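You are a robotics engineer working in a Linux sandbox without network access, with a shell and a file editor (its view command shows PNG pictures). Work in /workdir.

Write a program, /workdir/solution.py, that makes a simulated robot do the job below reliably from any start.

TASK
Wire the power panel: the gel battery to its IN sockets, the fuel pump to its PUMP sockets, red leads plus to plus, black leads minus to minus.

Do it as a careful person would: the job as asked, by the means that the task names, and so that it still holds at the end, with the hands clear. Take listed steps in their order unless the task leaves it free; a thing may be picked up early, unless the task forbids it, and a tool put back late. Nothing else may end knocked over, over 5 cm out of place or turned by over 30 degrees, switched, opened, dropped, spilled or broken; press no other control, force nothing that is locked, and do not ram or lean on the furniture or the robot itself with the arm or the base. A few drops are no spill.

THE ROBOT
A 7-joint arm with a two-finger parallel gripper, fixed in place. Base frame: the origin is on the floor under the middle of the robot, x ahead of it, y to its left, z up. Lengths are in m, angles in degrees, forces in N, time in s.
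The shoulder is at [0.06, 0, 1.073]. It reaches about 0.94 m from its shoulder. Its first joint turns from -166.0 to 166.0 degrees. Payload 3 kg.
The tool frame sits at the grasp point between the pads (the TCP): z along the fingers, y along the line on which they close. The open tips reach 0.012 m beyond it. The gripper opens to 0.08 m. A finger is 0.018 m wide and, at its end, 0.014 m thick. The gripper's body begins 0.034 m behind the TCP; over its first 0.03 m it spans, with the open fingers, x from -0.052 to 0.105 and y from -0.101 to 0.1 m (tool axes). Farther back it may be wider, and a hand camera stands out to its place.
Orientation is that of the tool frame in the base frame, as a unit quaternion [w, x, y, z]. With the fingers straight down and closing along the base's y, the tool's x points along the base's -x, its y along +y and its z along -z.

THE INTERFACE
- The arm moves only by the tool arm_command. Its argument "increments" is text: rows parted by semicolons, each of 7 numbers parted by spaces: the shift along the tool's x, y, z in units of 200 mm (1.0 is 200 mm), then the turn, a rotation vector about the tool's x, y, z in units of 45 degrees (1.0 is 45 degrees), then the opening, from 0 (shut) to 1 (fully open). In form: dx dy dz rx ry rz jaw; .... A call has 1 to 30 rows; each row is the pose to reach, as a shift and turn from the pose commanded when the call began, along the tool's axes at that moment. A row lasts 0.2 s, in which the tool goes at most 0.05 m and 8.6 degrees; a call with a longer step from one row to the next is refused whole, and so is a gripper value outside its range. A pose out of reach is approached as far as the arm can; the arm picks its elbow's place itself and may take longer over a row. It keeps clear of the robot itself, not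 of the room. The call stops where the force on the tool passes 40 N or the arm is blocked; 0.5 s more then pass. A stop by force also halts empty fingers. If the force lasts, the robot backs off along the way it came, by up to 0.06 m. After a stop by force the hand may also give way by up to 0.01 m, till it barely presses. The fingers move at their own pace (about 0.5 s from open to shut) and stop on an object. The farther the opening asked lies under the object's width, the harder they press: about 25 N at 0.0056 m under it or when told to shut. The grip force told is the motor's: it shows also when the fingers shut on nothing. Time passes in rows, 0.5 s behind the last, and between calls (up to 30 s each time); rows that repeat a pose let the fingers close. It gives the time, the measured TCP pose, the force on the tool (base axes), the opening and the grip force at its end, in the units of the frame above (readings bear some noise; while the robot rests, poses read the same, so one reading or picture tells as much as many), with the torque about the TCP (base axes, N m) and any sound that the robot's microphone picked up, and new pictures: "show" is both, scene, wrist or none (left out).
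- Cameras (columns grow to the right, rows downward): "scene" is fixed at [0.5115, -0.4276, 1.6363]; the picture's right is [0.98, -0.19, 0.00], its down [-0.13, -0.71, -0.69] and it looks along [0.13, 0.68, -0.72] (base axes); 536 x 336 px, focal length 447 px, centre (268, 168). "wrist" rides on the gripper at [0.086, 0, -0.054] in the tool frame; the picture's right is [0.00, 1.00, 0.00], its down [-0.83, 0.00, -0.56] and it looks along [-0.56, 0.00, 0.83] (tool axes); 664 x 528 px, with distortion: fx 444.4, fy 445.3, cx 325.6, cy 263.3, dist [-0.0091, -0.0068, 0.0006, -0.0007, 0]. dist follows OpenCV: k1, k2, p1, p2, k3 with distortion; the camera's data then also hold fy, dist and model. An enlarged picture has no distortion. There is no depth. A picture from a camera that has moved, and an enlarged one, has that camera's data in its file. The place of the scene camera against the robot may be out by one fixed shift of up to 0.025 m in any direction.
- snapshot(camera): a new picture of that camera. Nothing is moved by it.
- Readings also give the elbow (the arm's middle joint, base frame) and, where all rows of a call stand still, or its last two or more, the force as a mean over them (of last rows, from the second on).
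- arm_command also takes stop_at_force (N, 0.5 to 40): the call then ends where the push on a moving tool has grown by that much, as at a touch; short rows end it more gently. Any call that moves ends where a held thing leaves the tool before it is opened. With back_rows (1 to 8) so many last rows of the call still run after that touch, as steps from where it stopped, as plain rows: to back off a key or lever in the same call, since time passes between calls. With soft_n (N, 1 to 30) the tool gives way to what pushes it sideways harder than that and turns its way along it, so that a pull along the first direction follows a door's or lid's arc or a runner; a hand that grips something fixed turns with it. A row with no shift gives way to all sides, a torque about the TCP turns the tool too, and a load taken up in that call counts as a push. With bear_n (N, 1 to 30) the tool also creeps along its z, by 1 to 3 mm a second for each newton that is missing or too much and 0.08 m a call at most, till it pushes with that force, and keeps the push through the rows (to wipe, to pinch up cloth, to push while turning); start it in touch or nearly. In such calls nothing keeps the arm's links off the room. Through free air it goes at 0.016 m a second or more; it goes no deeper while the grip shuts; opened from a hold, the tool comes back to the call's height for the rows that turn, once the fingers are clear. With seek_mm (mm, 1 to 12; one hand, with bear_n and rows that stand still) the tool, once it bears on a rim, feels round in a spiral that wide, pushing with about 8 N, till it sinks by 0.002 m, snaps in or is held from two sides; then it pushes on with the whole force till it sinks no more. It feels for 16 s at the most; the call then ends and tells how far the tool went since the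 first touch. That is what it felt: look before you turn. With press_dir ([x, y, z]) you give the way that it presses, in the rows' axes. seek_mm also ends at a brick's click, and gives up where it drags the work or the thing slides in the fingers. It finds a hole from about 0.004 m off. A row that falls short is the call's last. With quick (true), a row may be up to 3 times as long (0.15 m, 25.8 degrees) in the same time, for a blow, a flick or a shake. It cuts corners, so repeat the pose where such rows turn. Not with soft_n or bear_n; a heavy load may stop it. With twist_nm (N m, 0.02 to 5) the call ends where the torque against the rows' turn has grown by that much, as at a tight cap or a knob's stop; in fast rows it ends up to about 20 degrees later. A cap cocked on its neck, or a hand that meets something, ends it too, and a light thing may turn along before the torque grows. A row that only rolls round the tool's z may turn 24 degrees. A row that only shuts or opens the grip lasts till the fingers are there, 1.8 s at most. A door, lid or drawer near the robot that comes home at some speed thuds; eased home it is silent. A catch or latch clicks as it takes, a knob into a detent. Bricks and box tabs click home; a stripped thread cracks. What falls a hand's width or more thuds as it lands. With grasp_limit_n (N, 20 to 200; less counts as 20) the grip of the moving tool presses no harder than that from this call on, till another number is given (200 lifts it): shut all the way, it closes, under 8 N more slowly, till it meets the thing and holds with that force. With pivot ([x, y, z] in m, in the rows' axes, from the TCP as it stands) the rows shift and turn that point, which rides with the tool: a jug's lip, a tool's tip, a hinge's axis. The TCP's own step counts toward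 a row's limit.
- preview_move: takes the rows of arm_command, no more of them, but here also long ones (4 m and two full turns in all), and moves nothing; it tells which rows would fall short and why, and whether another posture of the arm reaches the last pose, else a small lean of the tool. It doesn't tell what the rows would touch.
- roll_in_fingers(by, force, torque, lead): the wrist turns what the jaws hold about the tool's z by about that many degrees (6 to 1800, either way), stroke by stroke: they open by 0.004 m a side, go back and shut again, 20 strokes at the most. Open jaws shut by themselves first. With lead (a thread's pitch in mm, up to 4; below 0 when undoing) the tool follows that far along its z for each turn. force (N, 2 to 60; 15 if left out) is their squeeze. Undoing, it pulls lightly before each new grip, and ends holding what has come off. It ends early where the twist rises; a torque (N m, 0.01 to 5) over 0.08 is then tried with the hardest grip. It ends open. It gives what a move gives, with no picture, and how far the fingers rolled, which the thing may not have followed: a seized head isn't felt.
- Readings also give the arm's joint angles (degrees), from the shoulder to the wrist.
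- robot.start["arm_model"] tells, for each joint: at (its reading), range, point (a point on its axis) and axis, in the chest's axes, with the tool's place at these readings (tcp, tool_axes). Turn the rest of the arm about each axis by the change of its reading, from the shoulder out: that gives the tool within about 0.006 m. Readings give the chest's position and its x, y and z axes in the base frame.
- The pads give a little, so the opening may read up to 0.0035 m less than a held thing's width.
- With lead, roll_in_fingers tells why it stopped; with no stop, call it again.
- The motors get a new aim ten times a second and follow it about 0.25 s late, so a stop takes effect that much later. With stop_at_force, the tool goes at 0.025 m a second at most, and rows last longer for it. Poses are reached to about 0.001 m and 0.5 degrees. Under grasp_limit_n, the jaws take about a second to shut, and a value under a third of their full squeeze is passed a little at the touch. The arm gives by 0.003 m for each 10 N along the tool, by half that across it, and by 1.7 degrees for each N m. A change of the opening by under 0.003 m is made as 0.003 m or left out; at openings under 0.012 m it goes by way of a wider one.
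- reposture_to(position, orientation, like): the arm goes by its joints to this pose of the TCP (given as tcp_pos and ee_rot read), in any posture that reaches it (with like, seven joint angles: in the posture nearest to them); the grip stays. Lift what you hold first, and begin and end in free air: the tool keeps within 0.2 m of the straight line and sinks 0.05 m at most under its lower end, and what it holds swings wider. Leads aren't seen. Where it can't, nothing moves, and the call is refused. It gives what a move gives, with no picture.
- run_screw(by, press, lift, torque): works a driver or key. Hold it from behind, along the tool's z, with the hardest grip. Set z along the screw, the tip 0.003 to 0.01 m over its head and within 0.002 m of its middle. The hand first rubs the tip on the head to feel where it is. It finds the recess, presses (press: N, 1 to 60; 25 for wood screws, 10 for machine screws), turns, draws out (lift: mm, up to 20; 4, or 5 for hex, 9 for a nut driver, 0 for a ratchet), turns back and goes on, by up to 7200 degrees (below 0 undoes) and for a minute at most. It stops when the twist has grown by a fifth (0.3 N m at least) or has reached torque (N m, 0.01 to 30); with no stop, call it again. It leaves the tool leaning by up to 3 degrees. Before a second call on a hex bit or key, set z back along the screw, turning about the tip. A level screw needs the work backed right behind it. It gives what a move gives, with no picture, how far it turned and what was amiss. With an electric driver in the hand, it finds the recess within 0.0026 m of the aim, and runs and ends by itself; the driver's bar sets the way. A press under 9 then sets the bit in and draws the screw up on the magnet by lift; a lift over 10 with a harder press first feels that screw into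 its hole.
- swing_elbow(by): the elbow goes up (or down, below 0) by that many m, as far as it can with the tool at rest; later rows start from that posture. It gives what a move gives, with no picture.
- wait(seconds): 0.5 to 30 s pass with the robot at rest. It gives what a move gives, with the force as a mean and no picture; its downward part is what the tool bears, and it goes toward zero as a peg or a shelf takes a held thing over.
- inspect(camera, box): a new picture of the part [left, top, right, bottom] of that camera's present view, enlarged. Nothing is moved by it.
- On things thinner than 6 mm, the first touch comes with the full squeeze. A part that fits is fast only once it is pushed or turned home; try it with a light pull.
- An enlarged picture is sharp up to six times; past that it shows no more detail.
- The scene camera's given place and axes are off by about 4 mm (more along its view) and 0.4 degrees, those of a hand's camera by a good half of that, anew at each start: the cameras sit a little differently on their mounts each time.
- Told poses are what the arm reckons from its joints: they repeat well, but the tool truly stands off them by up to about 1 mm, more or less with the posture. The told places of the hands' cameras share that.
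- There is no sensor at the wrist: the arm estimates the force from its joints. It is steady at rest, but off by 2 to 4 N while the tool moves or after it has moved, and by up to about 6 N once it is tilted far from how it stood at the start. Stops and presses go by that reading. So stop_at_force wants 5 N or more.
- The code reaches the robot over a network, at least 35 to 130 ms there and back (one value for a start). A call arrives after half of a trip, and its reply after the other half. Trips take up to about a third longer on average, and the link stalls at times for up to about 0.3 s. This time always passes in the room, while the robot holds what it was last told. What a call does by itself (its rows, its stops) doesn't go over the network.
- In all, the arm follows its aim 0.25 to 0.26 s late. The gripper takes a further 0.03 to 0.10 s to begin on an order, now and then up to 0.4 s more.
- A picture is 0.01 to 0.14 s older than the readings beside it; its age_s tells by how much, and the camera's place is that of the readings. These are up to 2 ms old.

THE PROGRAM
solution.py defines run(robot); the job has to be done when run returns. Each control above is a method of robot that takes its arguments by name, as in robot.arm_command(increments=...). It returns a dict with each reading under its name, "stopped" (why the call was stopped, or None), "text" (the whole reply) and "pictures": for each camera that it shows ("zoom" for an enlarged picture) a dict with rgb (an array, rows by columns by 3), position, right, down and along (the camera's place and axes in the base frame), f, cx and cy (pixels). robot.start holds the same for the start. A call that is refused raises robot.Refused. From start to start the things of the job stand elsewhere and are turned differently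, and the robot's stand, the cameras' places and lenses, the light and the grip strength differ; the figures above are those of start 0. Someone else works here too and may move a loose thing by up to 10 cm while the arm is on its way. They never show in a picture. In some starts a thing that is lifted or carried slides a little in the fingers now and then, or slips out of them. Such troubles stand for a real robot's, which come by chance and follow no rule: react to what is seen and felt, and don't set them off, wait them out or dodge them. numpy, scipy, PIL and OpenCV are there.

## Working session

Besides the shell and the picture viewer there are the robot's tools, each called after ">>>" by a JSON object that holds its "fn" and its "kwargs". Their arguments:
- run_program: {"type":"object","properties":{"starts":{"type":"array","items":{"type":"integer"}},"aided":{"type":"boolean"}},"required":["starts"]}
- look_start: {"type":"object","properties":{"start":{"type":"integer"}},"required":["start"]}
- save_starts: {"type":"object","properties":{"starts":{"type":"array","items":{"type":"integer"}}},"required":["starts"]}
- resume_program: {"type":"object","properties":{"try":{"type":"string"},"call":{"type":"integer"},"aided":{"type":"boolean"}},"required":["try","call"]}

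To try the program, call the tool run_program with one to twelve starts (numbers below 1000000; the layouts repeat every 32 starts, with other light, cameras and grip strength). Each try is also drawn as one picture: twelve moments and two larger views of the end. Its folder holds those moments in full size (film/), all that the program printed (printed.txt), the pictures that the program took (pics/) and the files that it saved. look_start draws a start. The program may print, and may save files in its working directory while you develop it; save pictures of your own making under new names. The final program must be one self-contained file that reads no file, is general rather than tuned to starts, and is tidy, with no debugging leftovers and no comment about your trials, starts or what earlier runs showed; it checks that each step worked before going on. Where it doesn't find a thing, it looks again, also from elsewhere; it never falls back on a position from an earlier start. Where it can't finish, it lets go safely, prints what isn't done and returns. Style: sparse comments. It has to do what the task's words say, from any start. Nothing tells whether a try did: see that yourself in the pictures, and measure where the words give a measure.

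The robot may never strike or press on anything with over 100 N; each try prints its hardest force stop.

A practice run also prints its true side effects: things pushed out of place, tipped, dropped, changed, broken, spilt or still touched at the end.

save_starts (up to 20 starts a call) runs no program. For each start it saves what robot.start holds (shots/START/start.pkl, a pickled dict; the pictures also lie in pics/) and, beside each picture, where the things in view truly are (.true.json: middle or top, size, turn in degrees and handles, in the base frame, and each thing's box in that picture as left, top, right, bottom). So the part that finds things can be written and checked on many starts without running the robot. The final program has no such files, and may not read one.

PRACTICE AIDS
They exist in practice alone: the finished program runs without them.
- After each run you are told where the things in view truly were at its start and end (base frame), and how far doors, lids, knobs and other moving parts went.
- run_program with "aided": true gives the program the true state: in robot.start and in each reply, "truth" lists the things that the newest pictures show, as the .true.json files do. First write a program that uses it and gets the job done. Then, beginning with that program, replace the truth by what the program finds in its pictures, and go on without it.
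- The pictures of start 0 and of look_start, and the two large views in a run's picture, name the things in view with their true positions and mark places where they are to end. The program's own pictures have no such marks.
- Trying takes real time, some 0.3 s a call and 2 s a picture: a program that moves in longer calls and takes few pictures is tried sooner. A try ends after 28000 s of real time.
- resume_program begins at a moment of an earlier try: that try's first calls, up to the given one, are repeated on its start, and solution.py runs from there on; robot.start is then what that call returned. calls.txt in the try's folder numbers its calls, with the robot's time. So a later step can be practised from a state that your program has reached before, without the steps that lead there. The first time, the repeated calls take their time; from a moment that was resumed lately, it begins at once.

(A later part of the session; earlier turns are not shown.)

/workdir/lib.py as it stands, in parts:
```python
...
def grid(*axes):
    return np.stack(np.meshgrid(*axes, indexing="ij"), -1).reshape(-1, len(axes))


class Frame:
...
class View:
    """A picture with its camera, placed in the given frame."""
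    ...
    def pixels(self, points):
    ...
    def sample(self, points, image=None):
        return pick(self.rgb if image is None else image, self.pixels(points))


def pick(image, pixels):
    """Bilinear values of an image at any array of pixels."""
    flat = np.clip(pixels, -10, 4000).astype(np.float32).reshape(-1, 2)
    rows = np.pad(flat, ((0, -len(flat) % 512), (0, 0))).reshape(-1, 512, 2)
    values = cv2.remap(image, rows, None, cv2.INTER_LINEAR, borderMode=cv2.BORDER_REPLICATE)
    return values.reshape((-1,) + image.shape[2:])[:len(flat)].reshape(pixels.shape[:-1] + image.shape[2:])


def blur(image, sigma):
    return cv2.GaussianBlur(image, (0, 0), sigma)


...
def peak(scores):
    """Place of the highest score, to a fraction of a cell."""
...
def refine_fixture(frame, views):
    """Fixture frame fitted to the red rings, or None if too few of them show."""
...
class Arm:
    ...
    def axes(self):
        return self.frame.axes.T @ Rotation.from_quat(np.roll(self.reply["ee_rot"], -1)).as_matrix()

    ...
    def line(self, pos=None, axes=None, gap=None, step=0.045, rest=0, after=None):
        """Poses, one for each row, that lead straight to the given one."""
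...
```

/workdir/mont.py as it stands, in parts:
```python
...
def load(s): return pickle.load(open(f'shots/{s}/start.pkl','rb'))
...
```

>>> {"fn": "run_program", "kwargs": {"starts": [1,3,5,6,9,10,14,15,17,21,26,30], "aided": true}}

```text
start 1: the program ran to its end; ended at 23 s after 26 calls; force stops 0; side effects: none; picture: runs/007_start1/film.png
truly, at the start (base frame, m): red lead middle [0.252, 0.368, 0.822]; red plug middle [0.299, 0.455, 0.826], turned -67.0 degrees; red plug middle [0.347, 0.34, 0.826], turned -67.0 degrees; black lead middle [0.518, 0.148, 0.822]; black plug middle [0.526, 0.246, 0.826], turned -43.0 degrees; black plug middle [0.616, 0.161, 0.826], turned -43.0 degrees; red lead middle [0.534, 0.077, 0.822]; red plug middle [0.536, 0.176, 0.826], turned -40.0 degrees; red plug middle [0.631, 0.097, 0.826], turned -40.0 degrees; black lead middle [0.79, -0.042, 0.822]; black plug middle [0.758, 0.052, 0.826], turned -20.0 degrees; black plug middle [0.874, 0.009, 0.826], turned -20.0 degrees
truly, at the end (base frame, m): red lead middle [0.252, 0.368, 0.822]; red plug middle [0.299, 0.455, 0.826], turned -67.0 degrees; red plug middle [0.347, 0.34, 0.826], turned -67.0 degrees; black lead middle [0.518, 0.148, 0.822]; black plug middle [0.526, 0.246, 0.826], turned -43.0 degrees; red plug middle [0.631, 0.097, 0.826], turned -40.0 degrees; black lead middle [0.79, -0.042, 0.822]; black plug middle [0.758, 0.052, 0.826], turned -20.0 degrees; black plug middle [0.874, 0.009, 0.826], turned -20.0 degrees; shop rag middle [0.905, 0.244, 0.823], its own corners [[0.761, 0.24, 0.823], [0.904, 0.104, 0.823], [1.041, 0.247, 0.824], [0.899, 0.383, 0.823]], 100% lying open; degreaser spray middle [1.103, 0.283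, 0.932], turned 155.0 degrees; bench scale tare button middle [0.823, 0.371, 0.839], slid to -0.0 (shut 0.0, open 0.002)
truly, parts that move: bench scale tare button slides from 0 (shut) to 2 (open) mm: -0 at the start, -0 to -0 on the way, -0 at the end
[0.5968 0.2829 0.8186] 314.92

start 3: the program ran to its end; ended at 24 s after 26 calls; force stops 0; side effects: none; picture: runs/007_start3/film.png
truly, at the start (base frame, m): red lead middle [0.221, 0.359, 0.819]; red plug middle [0.216, 0.458, 0.826], turned -36.0 degrees; red plug middle [0.316, 0.385, 0.826], turned -36.0 degrees; black lead middle [0.477, 0.183, 0.823]; black plug middle [0.494, 0.279, 0.826], turned -49.0 degrees; black plug middle [0.575, 0.186, 0.826], turned -48.0 degrees; red lead middle [0.512, 0.149, 0.824]; red plug middle [0.518, 0.248, 0.826], turned -41.0 degrees; red plug middle [0.61, 0.165, 0.826], turned -42.0 degrees; black lead middle [0.651, -0.006, 0.822]; black plug middle [0.607, 0.083, 0.826], turned -12.0 degrees; black plug middle [0.728, 0.056, 0.826], turned -12.0 degrees
truly, at the end (base frame, m): red lead middle [0.221, 0.359, 0.819]; red plug middle [0.216, 0.458, 0.826], turned -36.0 degrees; red plug middle [0.316, 0.385, 0.826], turned -36.0 degrees; black lead middle [0.477, 0.183, 0.823]; black plug middle [0.494, 0.279, 0.826], turned -49.0 degrees; black plug middle [0.575, 0.186, 0.826], turned -48.0 degrees; red lead middle [0.512, 0.149, 0.824]; red plug middle [0.518, 0.248, 0.826], turned -41.0 degrees; red plug middle [0.61, 0.165, 0.826], turned -42.0 degrees; black lead middle [0.651, -0.006, 0.822]; black plug middle [0.607, 0.083, 0.826], turned -12.0 degrees; black plug middle [0.728, 0.056, 0.826], turned -12.0 degrees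; shop rag middle [0.869, 0.28, 0.823], its own corners [[0.726, 0.275, 0.823], [0.869, 0.139, 0.823], [1.006, 0.282, 0.824], [0.864, 0.418, 0.823]], 100% lying open; degreaser spray middle [1.068, 0.318, 0.932], turned 155.0 degrees
truly, parts that move: bench scale tare button slides from 0 (shut) to 2 (open) mm: -0 at the start, -0 to -0 on the way, -0 at the end
[0.5579 0.3138 0.8205] 315.21

start 5: the program ran to its end; ended at 24 s after 26 calls; force stops 0; side effects: none; picture: runs/007_start5/film.png
truly, at the start (base frame, m): red lead middle [0.282, 0.456, 0.822]; red plug middle [0.299, 0.553, 0.826], turned -49.0 degrees; red plug middle [0.38, 0.459, 0.826], turned -49.0 degrees; black lead middle [0.395, 0.298, 0.822]; black plug middle [0.398, 0.397, 0.826], turned -41.0 degrees; black plug middle [0.492, 0.316, 0.826], turned -41.0 degrees; red lead middle [0.436, 0.272, 0.824]; red plug middle [0.457, 0.368, 0.826], turned -52.0 degrees; red plug middle [0.534, 0.271, 0.826], turned -52.0 degrees; black lead middle [0.543, 0.104, 0.819]; black plug middle [0.574, 0.198, 0.826], turned -57.0 degrees; black plug middle [0.642, 0.094, 0.826], turned -57.0 degrees
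truly, at the end (base frame, m): red lead middle [0.282, 0.456, 0.822]; red plug middle [0.299, 0.553, 0.826], turned -49.0 degrees; red plug middle [0.38, 0.459, 0.826], turned -49.0 degrees; black lead middle [0.395, 0.298, 0.822]; black plug middle [0.398, 0.397, 0.826], turned -41.0 degrees; black plug middle [0.492, 0.316, 0.826], turned -41.0 degrees; red lead middle [0.436, 0.272, 0.824]; red plug middle [0.457, 0.368, 0.826], turned -52.0 degrees; red plug middle [0.534, 0.271, 0.826], turned -52.0 degrees; black lead middle [0.543, 0.104, 0.819]; black plug middle [0.574, 0.198, 0.826], turned -57.0 degrees; black plug middle [0.642, 0.094, 0.826], turned -57.0 degrees; shop rag middle [0.869, 0.35, 0.823], its own corners [[0.726, 0.346, 0.823], [0.869, 0.21, 0.823], [1.006, 0.353, 0.824], [0.864, 0.489, 0.823]], 100% lying open
truly, parts that move: bench scale tare button slides from 0 (shut) to 2 (open) mm: -0 at the start, -0 to -0 on the way, -0 at the end
[0.5589 0.3861 0.8261] 314.95

start 6: the program ran to its end; ended at 24 s after 26 calls; force stops 0; side effects: none; picture: runs/007_start6/film.png
truly, at the start (base frame, m): red lead middle [0.341, 0.463, 0.822]; red plug middle [0.375, 0.556, 0.826], turned -59.0 degrees; red plug middle [0.439, 0.45, 0.826], turned -59.0 degrees; black lead middle [0.491, 0.277, 0.822]; black plug middle [0.524, 0.371, 0.826], turned -59.0 degrees; black plug middle [0.59, 0.259, 0.826], turned -61.0 degrees; red lead middle [0.608, 0.234, 0.824]; red plug middle [0.618, 0.318, 0.826], turned -49.0 degrees; red plug middle [0.712, 0.258, 0.826], turned -45.0 degrees; black lead middle [0.662, 0.157, 0.822]; black plug middle [0.667, 0.256, 0.826], turned -41.0 degrees; black plug middle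 [0.759, 0.174, 0.826], turned -41.0 degrees
truly, at the end (base frame, m): red lead middle [0.341, 0.463, 0.822]; red plug middle [0.375, 0.556, 0.826], turned -59.0 degrees; red plug middle [0.439, 0.45, 0.826], turned -59.0 degrees; black lead middle [0.491, 0.277, 0.822]; black plug middle [0.524, 0.371, 0.826], turned -59.0 degrees; black plug middle [0.59, 0.259, 0.826], turned -61.0 degrees; red lead middle [0.608, 0.234, 0.824]; red plug middle [0.618, 0.318, 0.826], turned -49.0 degrees; red plug middle [0.712, 0.258, 0.826], turned -45.0 degrees; black lead middle [0.662, 0.157, 0.822]; black plug middle [0.667, 0.256, 0.826], turned -41.0 degrees; black plug middle [0.759, 0.174, 0.826], turned -41.0 degrees; shop rag middle [0.94, 0.351, 0.823], its own corners [[0.796, 0.346, 0.823], [0.939, 0.21, 0.823], [1.077, 0.353, 0.824], [0.934, 0.489, 0.823]], 100% lying open; bench scale tare button middle [0.858, 0.477, 0.839], slid to -0.0 (shut 0.0, open 0.002); parts brush middle [1.032, 0.488, 0.837], turned -35.0 degrees; bench scale middle [0.88, 0.577, 0.829], turned -45.0 degrees
truly, parts that move: bench scale tare button slides from 0 (shut) to 2 (open) mm: -0 at the start, -0 to -0 on the way, -0 at the end
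[0.6327 0.387  0.8208] 315.03

start 9: the program ran to its end; ended at 25 s after 26 calls; force stops 0; side effects: none; picture: runs/007_start9/film.png
truly, at the start (base frame, m): red lead middle [0.228, 0.336, 0.818]; red plug middle [0.246, 0.433, 0.826], turned -49.0 degrees; red plug middle [0.327, 0.339, 0.826], turned -49.0 degrees; black lead middle [0.379, 0.27, 0.822]; black plug middle [0.381, 0.369, 0.826], turned -41.0 degrees; black plug middle [0.476, 0.288, 0.826], turned -40.0 degrees; red lead middle [0.532, 0.154, 0.822]; red plug middle [0.53, 0.253, 0.826], turned -38.0 degrees; red plug middle [0.628, 0.177, 0.826], turned -38.0 degrees; black lead middle [0.753, -0.022, 0.822]; black plug middle [0.706, 0.065, 0.826], turned -11.0 degrees; black plug middle [0.828, 0.042, 0.826], turned -11.0 degrees
truly, at the end (base frame, m): red lead middle [0.228, 0.336, 0.818]; red plug middle [0.246, 0.433, 0.826], turned -49.0 degrees; red plug middle [0.327, 0.339, 0.826], turned -49.0 degrees; black lead middle [0.379, 0.27, 0.822]; black plug middle [0.381, 0.369, 0.826], turned -41.0 degrees; black plug middle [0.476, 0.288, 0.826], turned -40.0 degrees; red lead middle [0.532, 0.154, 0.822]; red plug middle [0.53, 0.253, 0.826], turned -38.0 degrees; red plug middle [0.628, 0.177, 0.826], turned -38.0 degrees; black lead middle [0.753, -0.022, 0.822]; black plug middle [0.706, 0.065, 0.826], turned -11.0 degrees; black plug middle [0.828, 0.042, 0.826], turned -11.0 degrees; shop rag middle [0.869, 0.28, 0.823], its own corners [[0.726, 0.275, 0.823], [0.869, 0.139, 0.823], [1.006, 0.282, 0.824], [0.864, 0.418, 0.823]], 100% lying open; degreaser spray middle [1.068, 0.318, 0.932], turned 155.0 degrees
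truly, parts that move: bench scale tare button slides from 0 (shut) to 2 (open) mm: -0 at the start, -0 to -0 on the way, -0 at the end
[0.5623 0.3162 0.8216] 315.08

start 10: the program ran to its end; ended at 25 s after 26 calls; force stops 0; side effects: none; picture: runs/007_start10/film.png
truly, at the start (base frame, m): red lead middle [0.303, 0.302, 0.821]; red plug middle [0.292, 0.399, 0.826], turned -31.0 degrees; red plug middle [0.398, 0.335, 0.826], turned -35.0 degrees; black lead middle [0.421, 0.233, 0.822]; black plug middle [0.454, 0.326, 0.826], turned -58.0 degrees; black plug middle [0.519, 0.22, 0.826], turned -58.0 degrees; red lead middle [0.567, 0.099, 0.822]; red plug middle [0.617, 0.185, 0.826], turned -69.0 degrees; red plug middle [0.661, 0.069, 0.826], turned -69.0 degrees; black lead middle [0.686, -0.05, 0.822]; black plug middle [0.741, 0.033, 0.826], turned -72.0 degrees; black plug middle [0.778, -0.085, 0.826], turned -72.0 degrees
truly, at the end (base frame, m): red lead middle [0.303, 0.302, 0.821]; red plug middle [0.292, 0.399, 0.826], turned -31.0 degrees; red plug middle [0.398, 0.335, 0.826], turned -35.0 degrees; black lead middle [0.421, 0.233, 0.822]; black plug middle [0.454, 0.326, 0.826], turned -58.0 degrees; black plug middle [0.519, 0.22, 0.826], turned -58.0 degrees; red lead middle [0.567, 0.099, 0.822]; red plug middle [0.617, 0.185, 0.826], turned -69.0 degrees; black lead middle [0.686, -0.05, 0.822]; black plug middle [0.741, 0.033, 0.826], turned -72.0 degrees; black plug middle [0.778, -0.085, 0.826], turned -72.0 degrees; shop rag middle [0.94, 0.209, 0.823], its own corners [[0.797, 0.205, 0.823], [0.939, 0.068, 0.823], [1.077, 0.211, 0.824], [0.934, 0.348, 0.823]], 100% lying open; bench scale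 tare button middle [0.858, 0.335, 0.839], slid to -0.0 (shut 0.0, open 0.002)
truly, parts that move: bench scale tare button slides from 0 (shut) to 2 (open) mm: -0 at the start, -0 to -0 on the way, -0 at the end
[0.6316 0.2418 0.8244] 314.93

start 14: the program ran to its end; ended at 23 s after 26 calls; force stops 0; side effects: none; picture: runs/007_start14/film.png
truly, at the start (base frame, m): red lead middle [0.458, 0.341, 0.822]; red plug middle [0.435, 0.437, 0.826], turned -25.0 degrees; red plug middle [0.547, 0.384, 0.826], turned -25.0 degrees; black lead middle [0.564, 0.245, 0.823]; black plug middle [0.626, 0.321, 0.826], turned -78.0 degrees; black plug middle [0.652, 0.2, 0.826], turned -77.0 degrees; red lead middle [0.645, 0.177, 0.822]; red plug middle [0.677, 0.271, 0.826], turned -57.0 degrees; red plug middle [0.743, 0.166, 0.826], turned -57.0 degrees; black lead middle [0.668, 0.123, 0.824]; black plug middle [0.725, 0.213, 0.826], turned -76.0 degrees; black plug middle [0.754, 0.093, 0.826], turned -76.0 degrees
truly, at the end (base frame, m): red lead middle [0.458, 0.341, 0.822]; red plug middle [0.435, 0.437, 0.826], turned -25.0 degrees; red lead middle [0.645, 0.177, 0.822]; red plug middle [0.743, 0.166, 0.826], turned -57.0 degrees; black lead middle [0.668, 0.123, 0.824]; black plug middle [0.725, 0.213, 0.826], turned -76.0 degrees; black plug middle [0.754, 0.093, 0.826], turned -76.0 degrees; shop rag middle [0.976, 0.315, 0.823], its own corners [[0.832, 0.311, 0.823], [0.975, 0.174, 0.823], [1.112, 0.317, 0.824], [0.97, 0.454, 0.823]], 100% lying open; bench scale tare button middle [0.894, 0.441, 0.839], slid to -0.0 (shut 0.0, open 0.002)
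truly, parts that move: bench scale tare button slides from 0 (shut) to 2 (open) mm: -0 at the start, -0 to -0 on the way, -0 at the end
[0.6668 0.3534 0.8144] 315.04

start 15: the program ran to its end; ended at 23 s after 26 calls; force stops 0; side effects: none; picture: runs/007_start15/film.png
truly, at the start (base frame, m): red lead middle [0.272, 0.37, 0.822]; red plug middle [0.269, 0.469, 0.826], turned -37.0 degrees; red plug middle [0.368, 0.394, 0.826], turned -37.0 degrees; black lead middle [0.404, 0.201, 0.821]; black plug middle [0.424, 0.298, 0.826], turned -51.0 degrees; black plug middle [0.503, 0.202, 0.826], turned -51.0 degrees; red lead middle [0.524, 0.106, 0.822]; red plug middle [0.569, 0.193, 0.826], turned -66.0 degrees; red plug middle [0.619, 0.08, 0.826], turned -66.0 degrees; black lead middle [0.66, 0.042, 0.825]; black plug middle [0.661, 0.141, 0.826], turned -40.0 degrees; black plug middle [0.756, 0.062, 0.826], turned -40.0 degrees
truly, at the end (base frame, m): red lead middle [0.272, 0.37, 0.822]; red plug middle [0.269, 0.469, 0.826], turned -37.0 degrees; red plug middle [0.368, 0.394, 0.826], turned -37.0 degrees; black lead middle [0.404, 0.201, 0.821]; black plug middle [0.424, 0.298, 0.826], turned -51.0 degrees; black plug middle [0.503, 0.202, 0.826], turned -51.0 degrees; red lead middle [0.524, 0.106, 0.822]; red plug middle [0.569, 0.193, 0.826], turned -66.0 degrees; red plug middle [0.619, 0.08, 0.826], turned -66.0 degrees; black lead middle [0.66, 0.042, 0.825]; black plug middle [0.661, 0.141, 0.826], turned -40.0 degrees; black plug middle [0.756, 0.062, 0.826], turned -40.0 degrees; shop rag middle [0.905, 0.244, 0.823], its own corners [[0.761, 0.24, 0.823], [0.904, 0.104, 0.823], [1.041, 0.247, 0.824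], [0.899, 0.383, 0.823]], 100% lying open; degreaser spray middle [1.103, 0.283, 0.932], turned 155.0 degrees; bench scale middle [0.845, 0.47, 0.829], turned -45.0 degrees
truly, parts that move: bench scale tare button slides from 0 (shut) to 2 (open) mm: -0 at the start, -0 to -0 on the way, -0 at the end
[0.6002 0.2802 0.8198] 314.95

start 17: the program ran to its end; ended at 26 s after 24 calls; force stops 0; side effects: none; picture: runs/007_start17/film.png
truly, at the start (base frame, m): red lead middle [0.404, 0.371, 0.822]; red plug middle [0.417, 0.469, 0.826], turned -46.0 degrees; red plug middle [0.503, 0.38, 0.826], turned -46.0 degrees; black lead middle [0.402, 0.308, 0.823]; black plug middle [0.437, 0.401, 0.826], turned -59.0 degrees; black plug middle [0.5, 0.294, 0.826], turned -60.0 degrees; red lead middle [0.548, 0.167, 0.822]; red plug middle [0.578, 0.261, 0.826], turned -57.0 degrees; red plug middle [0.646, 0.158, 0.826], turned -57.0 degrees; black lead middle [0.695, -0.001, 0.822]; black plug middle [0.674, 0.095, 0.826], turned -27.0 degrees; black plug middle [0.785, 0.04, 0.826], turned -26.0 degrees
truly, at the end (base frame, m): red plug middle [0.417, 0.469, 0.826], turned -46.0 degrees; red lead middle [0.548, 0.167, 0.822]; red plug middle [0.578, 0.261, 0.826], turned -57.0 degrees; black lead middle [0.695, -0.001, 0.822]; black plug middle [0.674, 0.095, 0.826], turned -27.0 degrees; black plug middle [0.785, 0.04, 0.826], turned -26.0 degrees; shop rag middle [0.905, 0.315, 0.823], its own corners [[0.761, 0.311, 0.823], [0.904, 0.174, 0.823], [1.041, 0.317, 0.824], [0.899, 0.454, 0.823]], 100% lying open
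truly, parts that move: bench scale tare button slides from 0 (shut) to 2 (open) mm: -0 at the start, -0 to -0 on the way, -0 at the end
[0.594  0.3455 0.8237] 314.95

start 21: the program ran to its end; ended at 27 s after 26 calls; force stops 0; side effects: none; picture: runs/007_start21/film.png
truly, at the start (base frame, m): red lead middle [0.346, 0.475, 0.822]; red plug middle [0.328, 0.573, 0.826], turned -28.0 degrees; red plug middle [0.437, 0.514, 0.826], turned -28.0 degrees; black lead middle [0.556, 0.294, 0.822]; black plug middle [0.569, 0.392, 0.826], turned -47.0 degrees; black plug middle [0.654, 0.302, 0.826], turned -47.0 degrees; red lead middle [0.556, 0.209, 0.822]; red plug middle [0.56, 0.308, 0.826], turned -42.0 degrees; red plug middle [0.653, 0.226, 0.826], turned -42.0 degrees; black lead middle [0.776, 0.065, 0.822]; black plug middle [0.772, 0.164, 0.826], turned -37.0 degrees; black plug middle [0.872, 0.09, 0.826], turned -37.0 degrees
truly, at the end (base frame, m): red lead middle [0.346, 0.475, 0.822]; red plug middle [0.328, 0.573, 0.826], turned -28.0 degrees; red plug middle [0.437, 0.514, 0.826], turned -28.0 degrees; black lead middle [0.556, 0.294, 0.822]; black plug middle [0.569, 0.392, 0.826], turned -47.0 degrees; black plug middle [0.654, 0.302, 0.826], turned -47.0 degrees; red lead middle [0.556, 0.209, 0.822]; red plug middle [0.56, 0.308, 0.826], turned -42.0 degrees; red plug middle [0.653, 0.226, 0.826], turned -42.0 degrees; black lead middle [0.776, 0.065, 0.822]; black plug middle [0.772, 0.164, 0.826], turned -37.0 degrees; black plug middle [0.872, 0.09, 0.826], turned -37.0 degrees; shop rag middle [0.94, 0.351, 0.823], its own corners [[0.796, 0.346, 0.823], [0.939, 0.21, 0.823], [1.077, 0.353, 0.824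], [0.934, 0.489, 0.823]], 100% lying open; bench scale tare button middle [0.858, 0.477, 0.839], slid to -0.0 (shut 0.0, open 0.002); degreaser spray middle [1.138, 0.389, 0.932], turned 155.0 degrees; parts brush middle [1.032, 0.488, 0.837], turned -35.0 degrees
truly, parts that move: bench scale tare button slides from 0 (shut) to 2 (open) mm: -0 at the start, -0 to -0 on the way, -0 at the end
[0.6318 0.388  0.8252] 315.0

start 26: the program ran to its end; ended at 25 s after 26 calls; force stops 0; side effects: none; picture: runs/007_start26/film.png
truly, at the start (base frame, m): red lead middle [0.37, 0.393, 0.822]; red plug middle [0.376, 0.491, 0.826], turned -43.0 degrees; red plug middle [0.468, 0.407, 0.826], turned -43.0 degrees; black lead middle [0.48, 0.282, 0.822]; black plug middle [0.512, 0.375, 0.826], turned -58.0 degrees; black plug middle [0.578, 0.27, 0.826], turned -58.0 degrees; red lead middle [0.604, 0.193, 0.822]; red plug middle [0.656, 0.277, 0.826], turned -69.0 degrees; red plug middle [0.697, 0.16, 0.826], turned -71.0 degrees; black lead middle [0.797, 0.012, 0.822]; black plug middle [0.755, 0.102, 0.826], turned -14.0 degrees; black plug middle [0.876, 0.072, 0.826], turned -14.0 degrees
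truly, at the end (base frame, m): black lead middle [0.48, 0.282, 0.822]; black plug middle [0.512, 0.375, 0.826], turned -58.0 degrees; black plug middle [0.578, 0.27, 0.826], turned -58.0 degrees; red lead middle [0.604, 0.193, 0.822]; red plug middle [0.656, 0.277, 0.826], turned -69.0 degrees; red plug middle [0.697, 0.16, 0.826], turned -71.0 degrees; black lead middle [0.797, 0.012, 0.822]; black plug middle [0.755, 0.102, 0.826], turned -14.0 degrees; black plug middle [0.876, 0.072, 0.826], turned -14.0 degrees; shop rag middle [0.976, 0.315, 0.823], its own corners [[0.832, 0.311, 0.823], [0.975, 0.174, 0.823], [1.112, 0.317, 0.824], [0.97, 0.454, 0.823]], 100% lying open; bench scale tare button middle [0.894, 0.441, 0.839], slid to -0.0 (shut 0.0, open 0.002); degreaser spray middle [1.174, 0.354, 0.932], turned 155.0 degrees; parts brush middle [1.068, 0.453, 0.837], turned -35.0 degrees
truly, parts that move: bench scale tare button slides from 0 (shut) to 2 (open) mm: -0 at the start, -0 to -0 on the way, -0 at the end
[0.6689 0.3506 0.8241] 314.98

start 30: the program ran to its end; ended at 23 s after 26 calls; force stops 0; side effects: none; picture: runs/007_start30/film.png
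truly, at the start (base frame, m): red lead middle [0.389, 0.406, 0.822]; red plug middle [0.346, 0.494, 0.826], turned -13.0 degrees; red plug middle [0.467, 0.467, 0.826], turned -13.0 degrees; black lead middle [0.522, 0.329, 0.822]; black plug middle [0.531, 0.427, 0.826], turned -44.0 degrees; black plug middle [0.62, 0.34, 0.826], turned -44.0 degrees; red lead middle [0.611, 0.175, 0.822]; red plug middle [0.621, 0.273, 0.826], turned -45.0 degrees; red plug middle [0.709, 0.186, 0.826], turned -45.0 degrees; black lead middle [0.76, 0.033, 0.822]; black plug middle [0.794, 0.126, 0.826], turned -59.0 degrees; black plug middle [0.858, 0.02, 0.826], turned -59.0 degrees
truly, at the end (base frame, m): red lead middle [0.389, 0.406, 0.822]; red plug middle [0.346, 0.494, 0.826], turned -13.0 degrees; red plug middle [0.467, 0.467, 0.826], turned -13.0 degrees; black lead middle [0.522, 0.329, 0.822]; black plug middle [0.531, 0.427, 0.826], turned -44.0 degrees; black plug middle [0.62, 0.34, 0.826], turned -44.0 degrees; red lead middle [0.611, 0.175, 0.822]; red plug middle [0.621, 0.273, 0.826], turned -45.0 degrees; black lead middle [0.76, 0.033, 0.822]; black plug middle [0.794, 0.126, 0.826], turned -59.0 degrees; black plug middle [0.858, 0.02, 0.826], turned -59.0 degrees; shop rag middle [0.975, 0.315, 0.823], its own corners [[0.832, 0.311, 0.823], [0.975, 0.175, 0.823], [1.112, 0.318, 0.824], [0.97, 0.454, 0.823]], 100% lying open; bench scale tare button middle [0.894, 0.442, 0.839], slid to -0.0 (shut 0.0, open 0.002)
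truly, parts that move: bench scale tare button slides from 0 (shut) to 2 (open) mm: -0 at the start, -0 to -0 on the way, -0 at the end
[0.6678 0.3488 0.819 ] 314.96
```

```bash
cd /workdir; ls runs
```

```text
002_start1
004_start0
005_start0
006_start0
007_start1
007_start10
007_start14
007_start15
007_start17
007_start21
007_start26
007_start3
007_start30
007_start5
007_start6
007_start9
```

```bash
cd /workdir; cat > dev.py <<'E'
import pickle,glob,re,time
from lib import *
from PIL import Image
np.set_printoptions(precision=3,suppress=True,linewidth=200)
def datas(pat='007'):
    for f in sorted(glob.glob(f'runs/{pat}_start*/data.pkl'),key=lambda f:int(re.findall(r'start(\d+)',f)[0])):
        yield int(re.findall(r'start(\d+)',f)[0]),pickle.load(open(f,'rb'))
def u8(a): return np.ascontiguousarray(np.clip(a,0,255).astype(np.uint8))
def lab(im,t):
    im=u8(im); cv2.putText(im,str(t),(3,16),0,0.55,(0,255,0),1); return im
def sheet(ims,cols,name='v/a.png'):
    ims=[u8(i if i.ndim==3 else np.dstack([i]*3)) for i in ims]
    h=max(i.shape[0] for i in ims); w=max(i.shape[1] for i in ims)
    ims=[np.pad(i,((0,h-i.shape[0]),(0,w-i.shape[1]),(0,0))) for i in ims]
    while len(ims)%cols: ims.append(ims[0]*0)
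    Image.fromarray(np.vstack([np.hstack(ims[i:i+cols]) for i in range(0,len(ims),cols)])).save(name)
E
python3 - <<'E'
from dev import *
ims=[]
for s,D in datas():
    if s not in (1,5,10,14,17,30): continue
    a=D['shots']['IN' if s%2 else 'battery']['pic']['rgb'][::-1,::-1][:230]
    b=D['shots']['h0']['pic']['rgb'][::-1,::-1][:230,190:490]
    ims.append(lab(np.hstack([a,b]),s))
sheet(ims,2)
E
```

```text
(no output)
```

View /workdir/v/a.png

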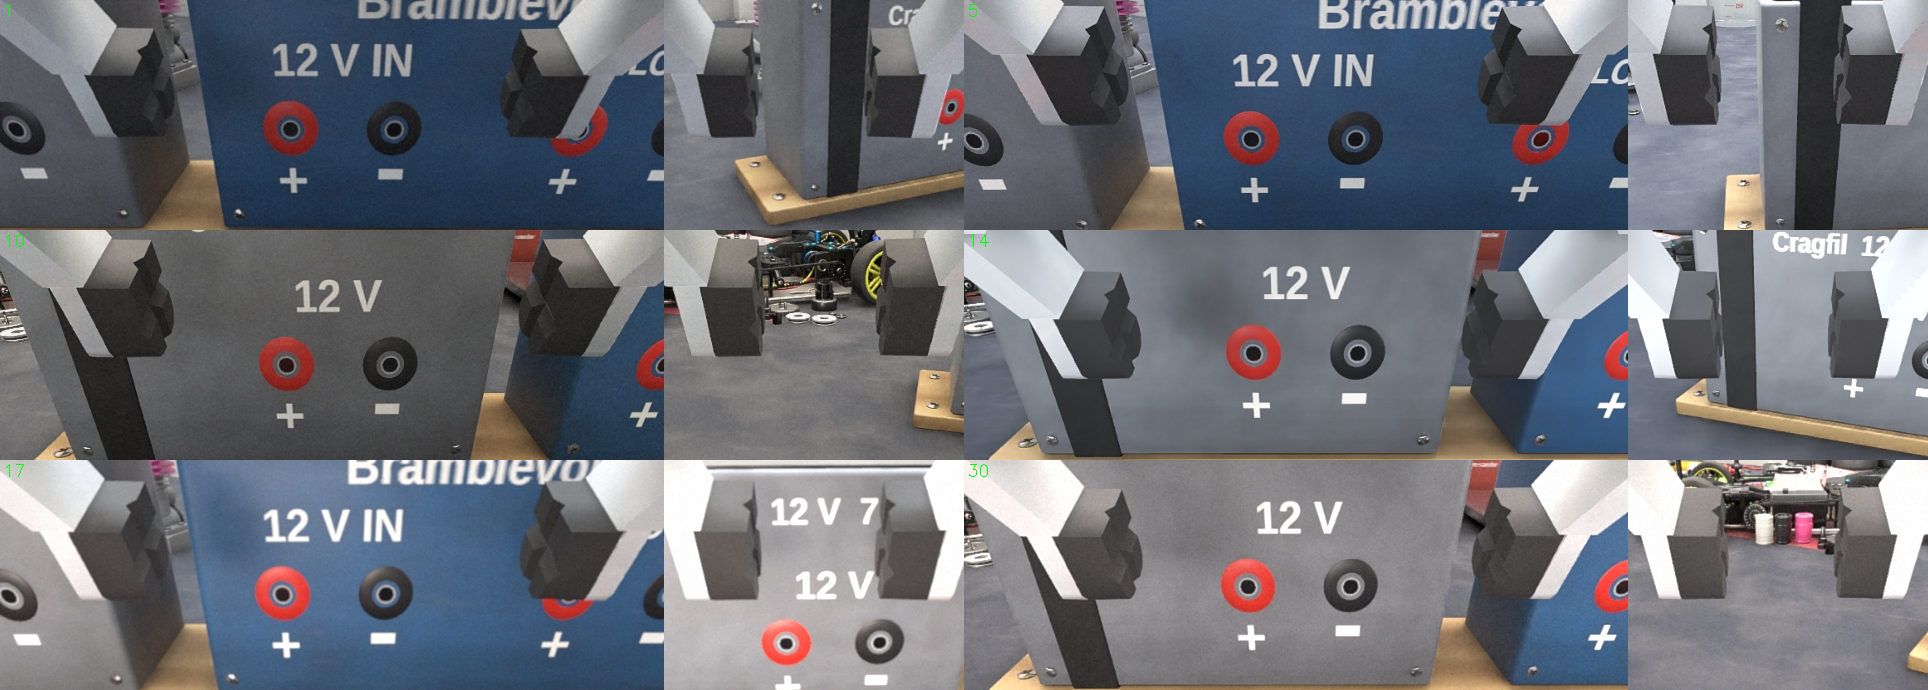

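```bash
cd /workdir; python3 - <<'E'
from dev import *
ims=[]
for s,D in datas():
    if s not in (1,17): continue
    a=D['shots']['IN']['pic']['rgb']
    for (x0,y0,x1,y1) in [(40,375,170,515),(480,375,610,515),(230,350,420,450)]:
        k=3.5
        c=u8(cv2.resize(a[y0:y1,x0:x1],None,fx=k,fy=k,interpolation=cv2.INTER_CUBIC))
        for x in range(x0,x1,10): cv2.line(c,(int((x-x0+.5)*k),0),(int((x-x0+.5)*k),6),(0,255,0)); 
        for y in range(y0+5,y1,20): cv2.putText(c,f'-{y}',(0,int((y-y0+.5)*k)+4),0,0.4,(0,255,0))
        cv2.putText(c,f'{x0}',(0,18),0,0.4,(0,255,0))
        ims.append(c)
    break
Image.fromarray(np.hstack([np.pad(i,((0,490-i.shape[0]),(0,0),(0,0))) for i in ims])).save('v/a.png')
E
```

```text
(no output)
```

View /workdir/v/a.png

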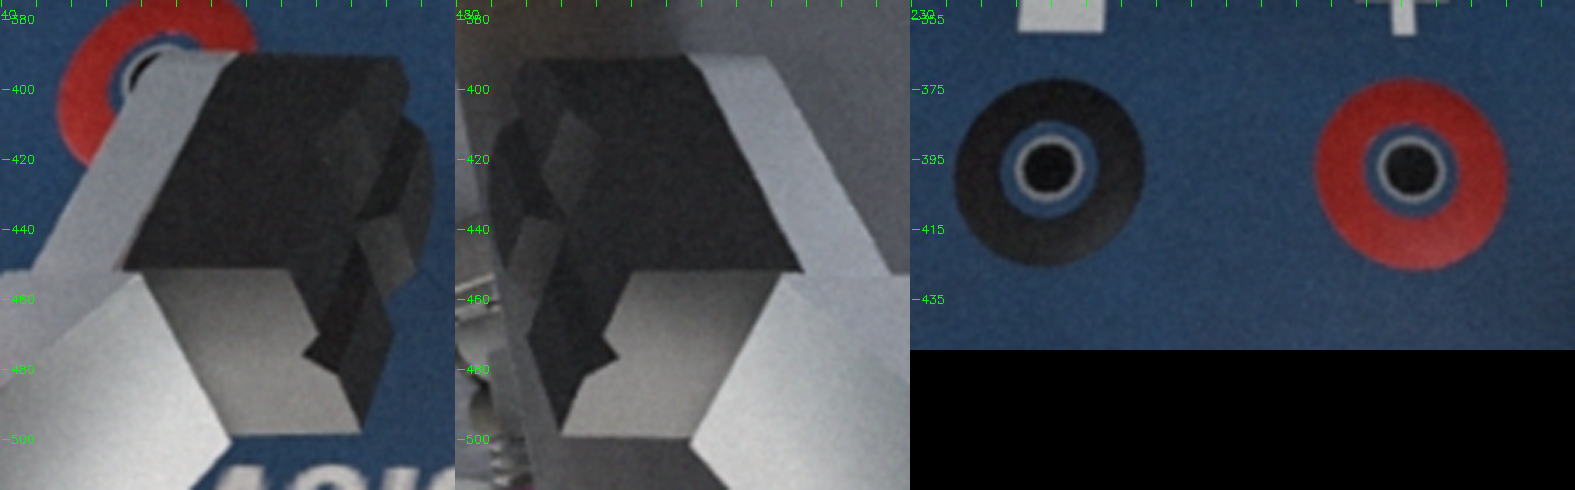

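```bash
cd /workdir; python3 - <<'E'
from dev import *
def tool_view(pic,rep):
    v=View(pic); R=Rotation.from_quat(np.roll(rep['ee_rot'],-1)).as_matrix()
    v.eye=(v.eye-rep['tcp_pos'])@R; v.axes=v.axes@R; return v
items=[]
for s in range(32):
    d=pickle.load(open(f'shots/{s}/start.pkl','rb')); items.append((s,tool_view(d['pictures']['wrist'],d),d['opening']))
for s,D in datas():
    for n in ['IN','pump','h0','h1']:
        x=D['shots'][n]; items.append((s,tool_view(x['pic'],x['reply']),x['reply']['opening']))
def lines(m,gap,n=12):
    t=np.linspace(0,1,n)[:,None]; out=[]
    for sg in (-1,1):
        out.append((1-t)*[m[0],sg*(gap/2+m[1]),-0.005]+t*[m[0],sg*(gap/2+m[2]),0.009])
        out.append((1-t)*[0.007,sg*(gap/2+m[4]),m[3]]+t*[-0.004,sg*(gap/2+m[5]),m[3]])
    return np.array(out)
m0=np.array([0.009,0.0095,0.0095,-0.007,0.0085,0.0085])
obs=[]
for s,v,gap in items:
    g=cv2.Sobel(blur(np.log(v.rgb.mean(-1)+20),1.0),cv2.CV_32F,1,0)
    L=lines(m0,gap); sg=np.array([-1,-1,1,1])[:,None]
    st=np.arange(-8,8.1,0.5)*1e-3; S=grid(st,st,st[::2])
    sc=(v.sample(L[None]-(S@v.axes)[:,None,None],blur(g,1.5))*sg).sum((1,2)); sh=S[sc.argmax()]
    px=v.pixels(L-sh@v.axes); off=np.arange(-5,5.1,0.5)
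    prof=pick(g,px[:,:,None]+np.c_[off,0*off])*sg[...,None]
    e=px.copy(); e[...,0]+=np.array([[peak(p)[0]*0.5-5 for p in l] for l in prof]); obs.append((s,v,gap,e,sh))
def res(q,full=False):
    m=q[:6]; S=q[6:].reshape(32,3); out=[]
    for s,v,gap,e,_ in obs:
        px=v.pixels(lines(m,gap)-S[s]@v.axes); a,b=px[:,0],px[:,-1]
        out.append(e[...,0]-(a[:,None,0]+(e[...,1]-a[:,None,1])*((b-a)[:,0]/(b-a)[:,1])[:,None]))
    if full: return np.array(out)
    return np.r_[np.ravel(out),S.ravel()/0.003]
q0=np.r_[m0,np.ravel([o[4] for o in obs[:32]])]
f=least_squares(res,q0,loss='soft_l1',f_scale=0.5,x_scale=0.001)
print('model',f.x[:6]*1000); S=f.x[6:].reshape(32,3)*1000; print('mean',S.mean(0),'sd',S.std(0),'max',abs(S).max(0))
r=res(f.x,True); print('rms',np.sqrt((r**2).mean((0,2))), 'per point',r.mean(0).round(2))
print('gap big/small bias',r[[o[2]>0.05 for o in obs]].mean((0,2)),r[[o[2]<0.05 for o in obs]].mean((0,2)))
print('eye tool',np.mean([o[1].eye for o in obs[:32]],0)*1000,np.std([o[1].eye for o in obs[:32]],0)*1000, 'true sd',np.std([o[1].eye*1000+S[i]@o[1].axes for i,o in enumerate(obs[:32])],0))
np.save('shifts.npy',S/1000)
for s,D in datas():
    fr=Frame(*D['frame']); f2=refine_fixture(fr,[View(D['shots'][f's{i}']['pic'],fr,S[s]/1000) for i in range(3)]); print(s,S[s],f2.origin*1000,np.degrees(f2.yaw).round(2))
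E
```

```text
model [ 8.973  9.434  9.344 -6.217  8.028  8.072]
mean [ 0.301 -0.002 -0.069] sd [1.354 1.448 3.472] max [3.811 3.731 8.808]
rms [1.796 1.332 1.831 2.023] per point [[ 0.33  0.27  0.19  0.16  0.1   0.02 -0.04 -0.07 -0.09 -0.11  0.34 -0.14]
 [-0.12 -0.1  -0.07 -0.08 -0.06 -0.1  -0.1  -0.11 -0.11 -0.05 -0.05 -0.01]
 [ 0.19  0.19  0.21  0.22  0.25  0.25  0.24  0.27  0.26  0.26 -0.88 -0.6 ]
 [-0.28 -0.3  -0.29 -0.3  -0.26 -0.28 -0.26 -0.28 -0.33 -0.32 -0.35 -0.38]]
gap big/small bias [ 0.003 -0.23   0.064 -0.435] [0.262 0.265 0.09  0.005]
eye tool [ 85.85   -0.163 -54.404] [0.773 0.872 0.169] true sd [2.53  1.081 2.699]
1 [-1.338 -0.657 -3.401] [596.011 280.164 821.041] 314.92
3 [0.661 3.731 1.639] [560.246 317.049 821.099] 315.13
5 [-0.266 -1.117  4.452] [560.219 387.08  821.762] 314.96
6 [ 0.643 -0.195 -0.856] [631.763 386.953 821.409] 315.03
9 [ 0.977  0.434 -0.101] [561.82  317.151 821.947] 315.07
10 [ 2.148 -0.835  3.602] [631.008 244.278 820.982] 314.93
14 [-1.073  1.716 -4.295] [665.707 351.311 820.785] 315.0
15 [ 1.607 -1.557 -1.315] [596.894 279.621 821.109] 314.94
17 [2.243 1.872 4.645] [595.371 350.018 820.858] 314.95
21 [-0.301 -2.931  2.291] [631.151 387.005 821.702] 315.0
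26 [ 0.818 -2.425  1.459] [667.504 350.304 821.547] 314.97
30 [ 1.554  0.835 -0.657] [666.914 350.153 820.007] 314.96
```

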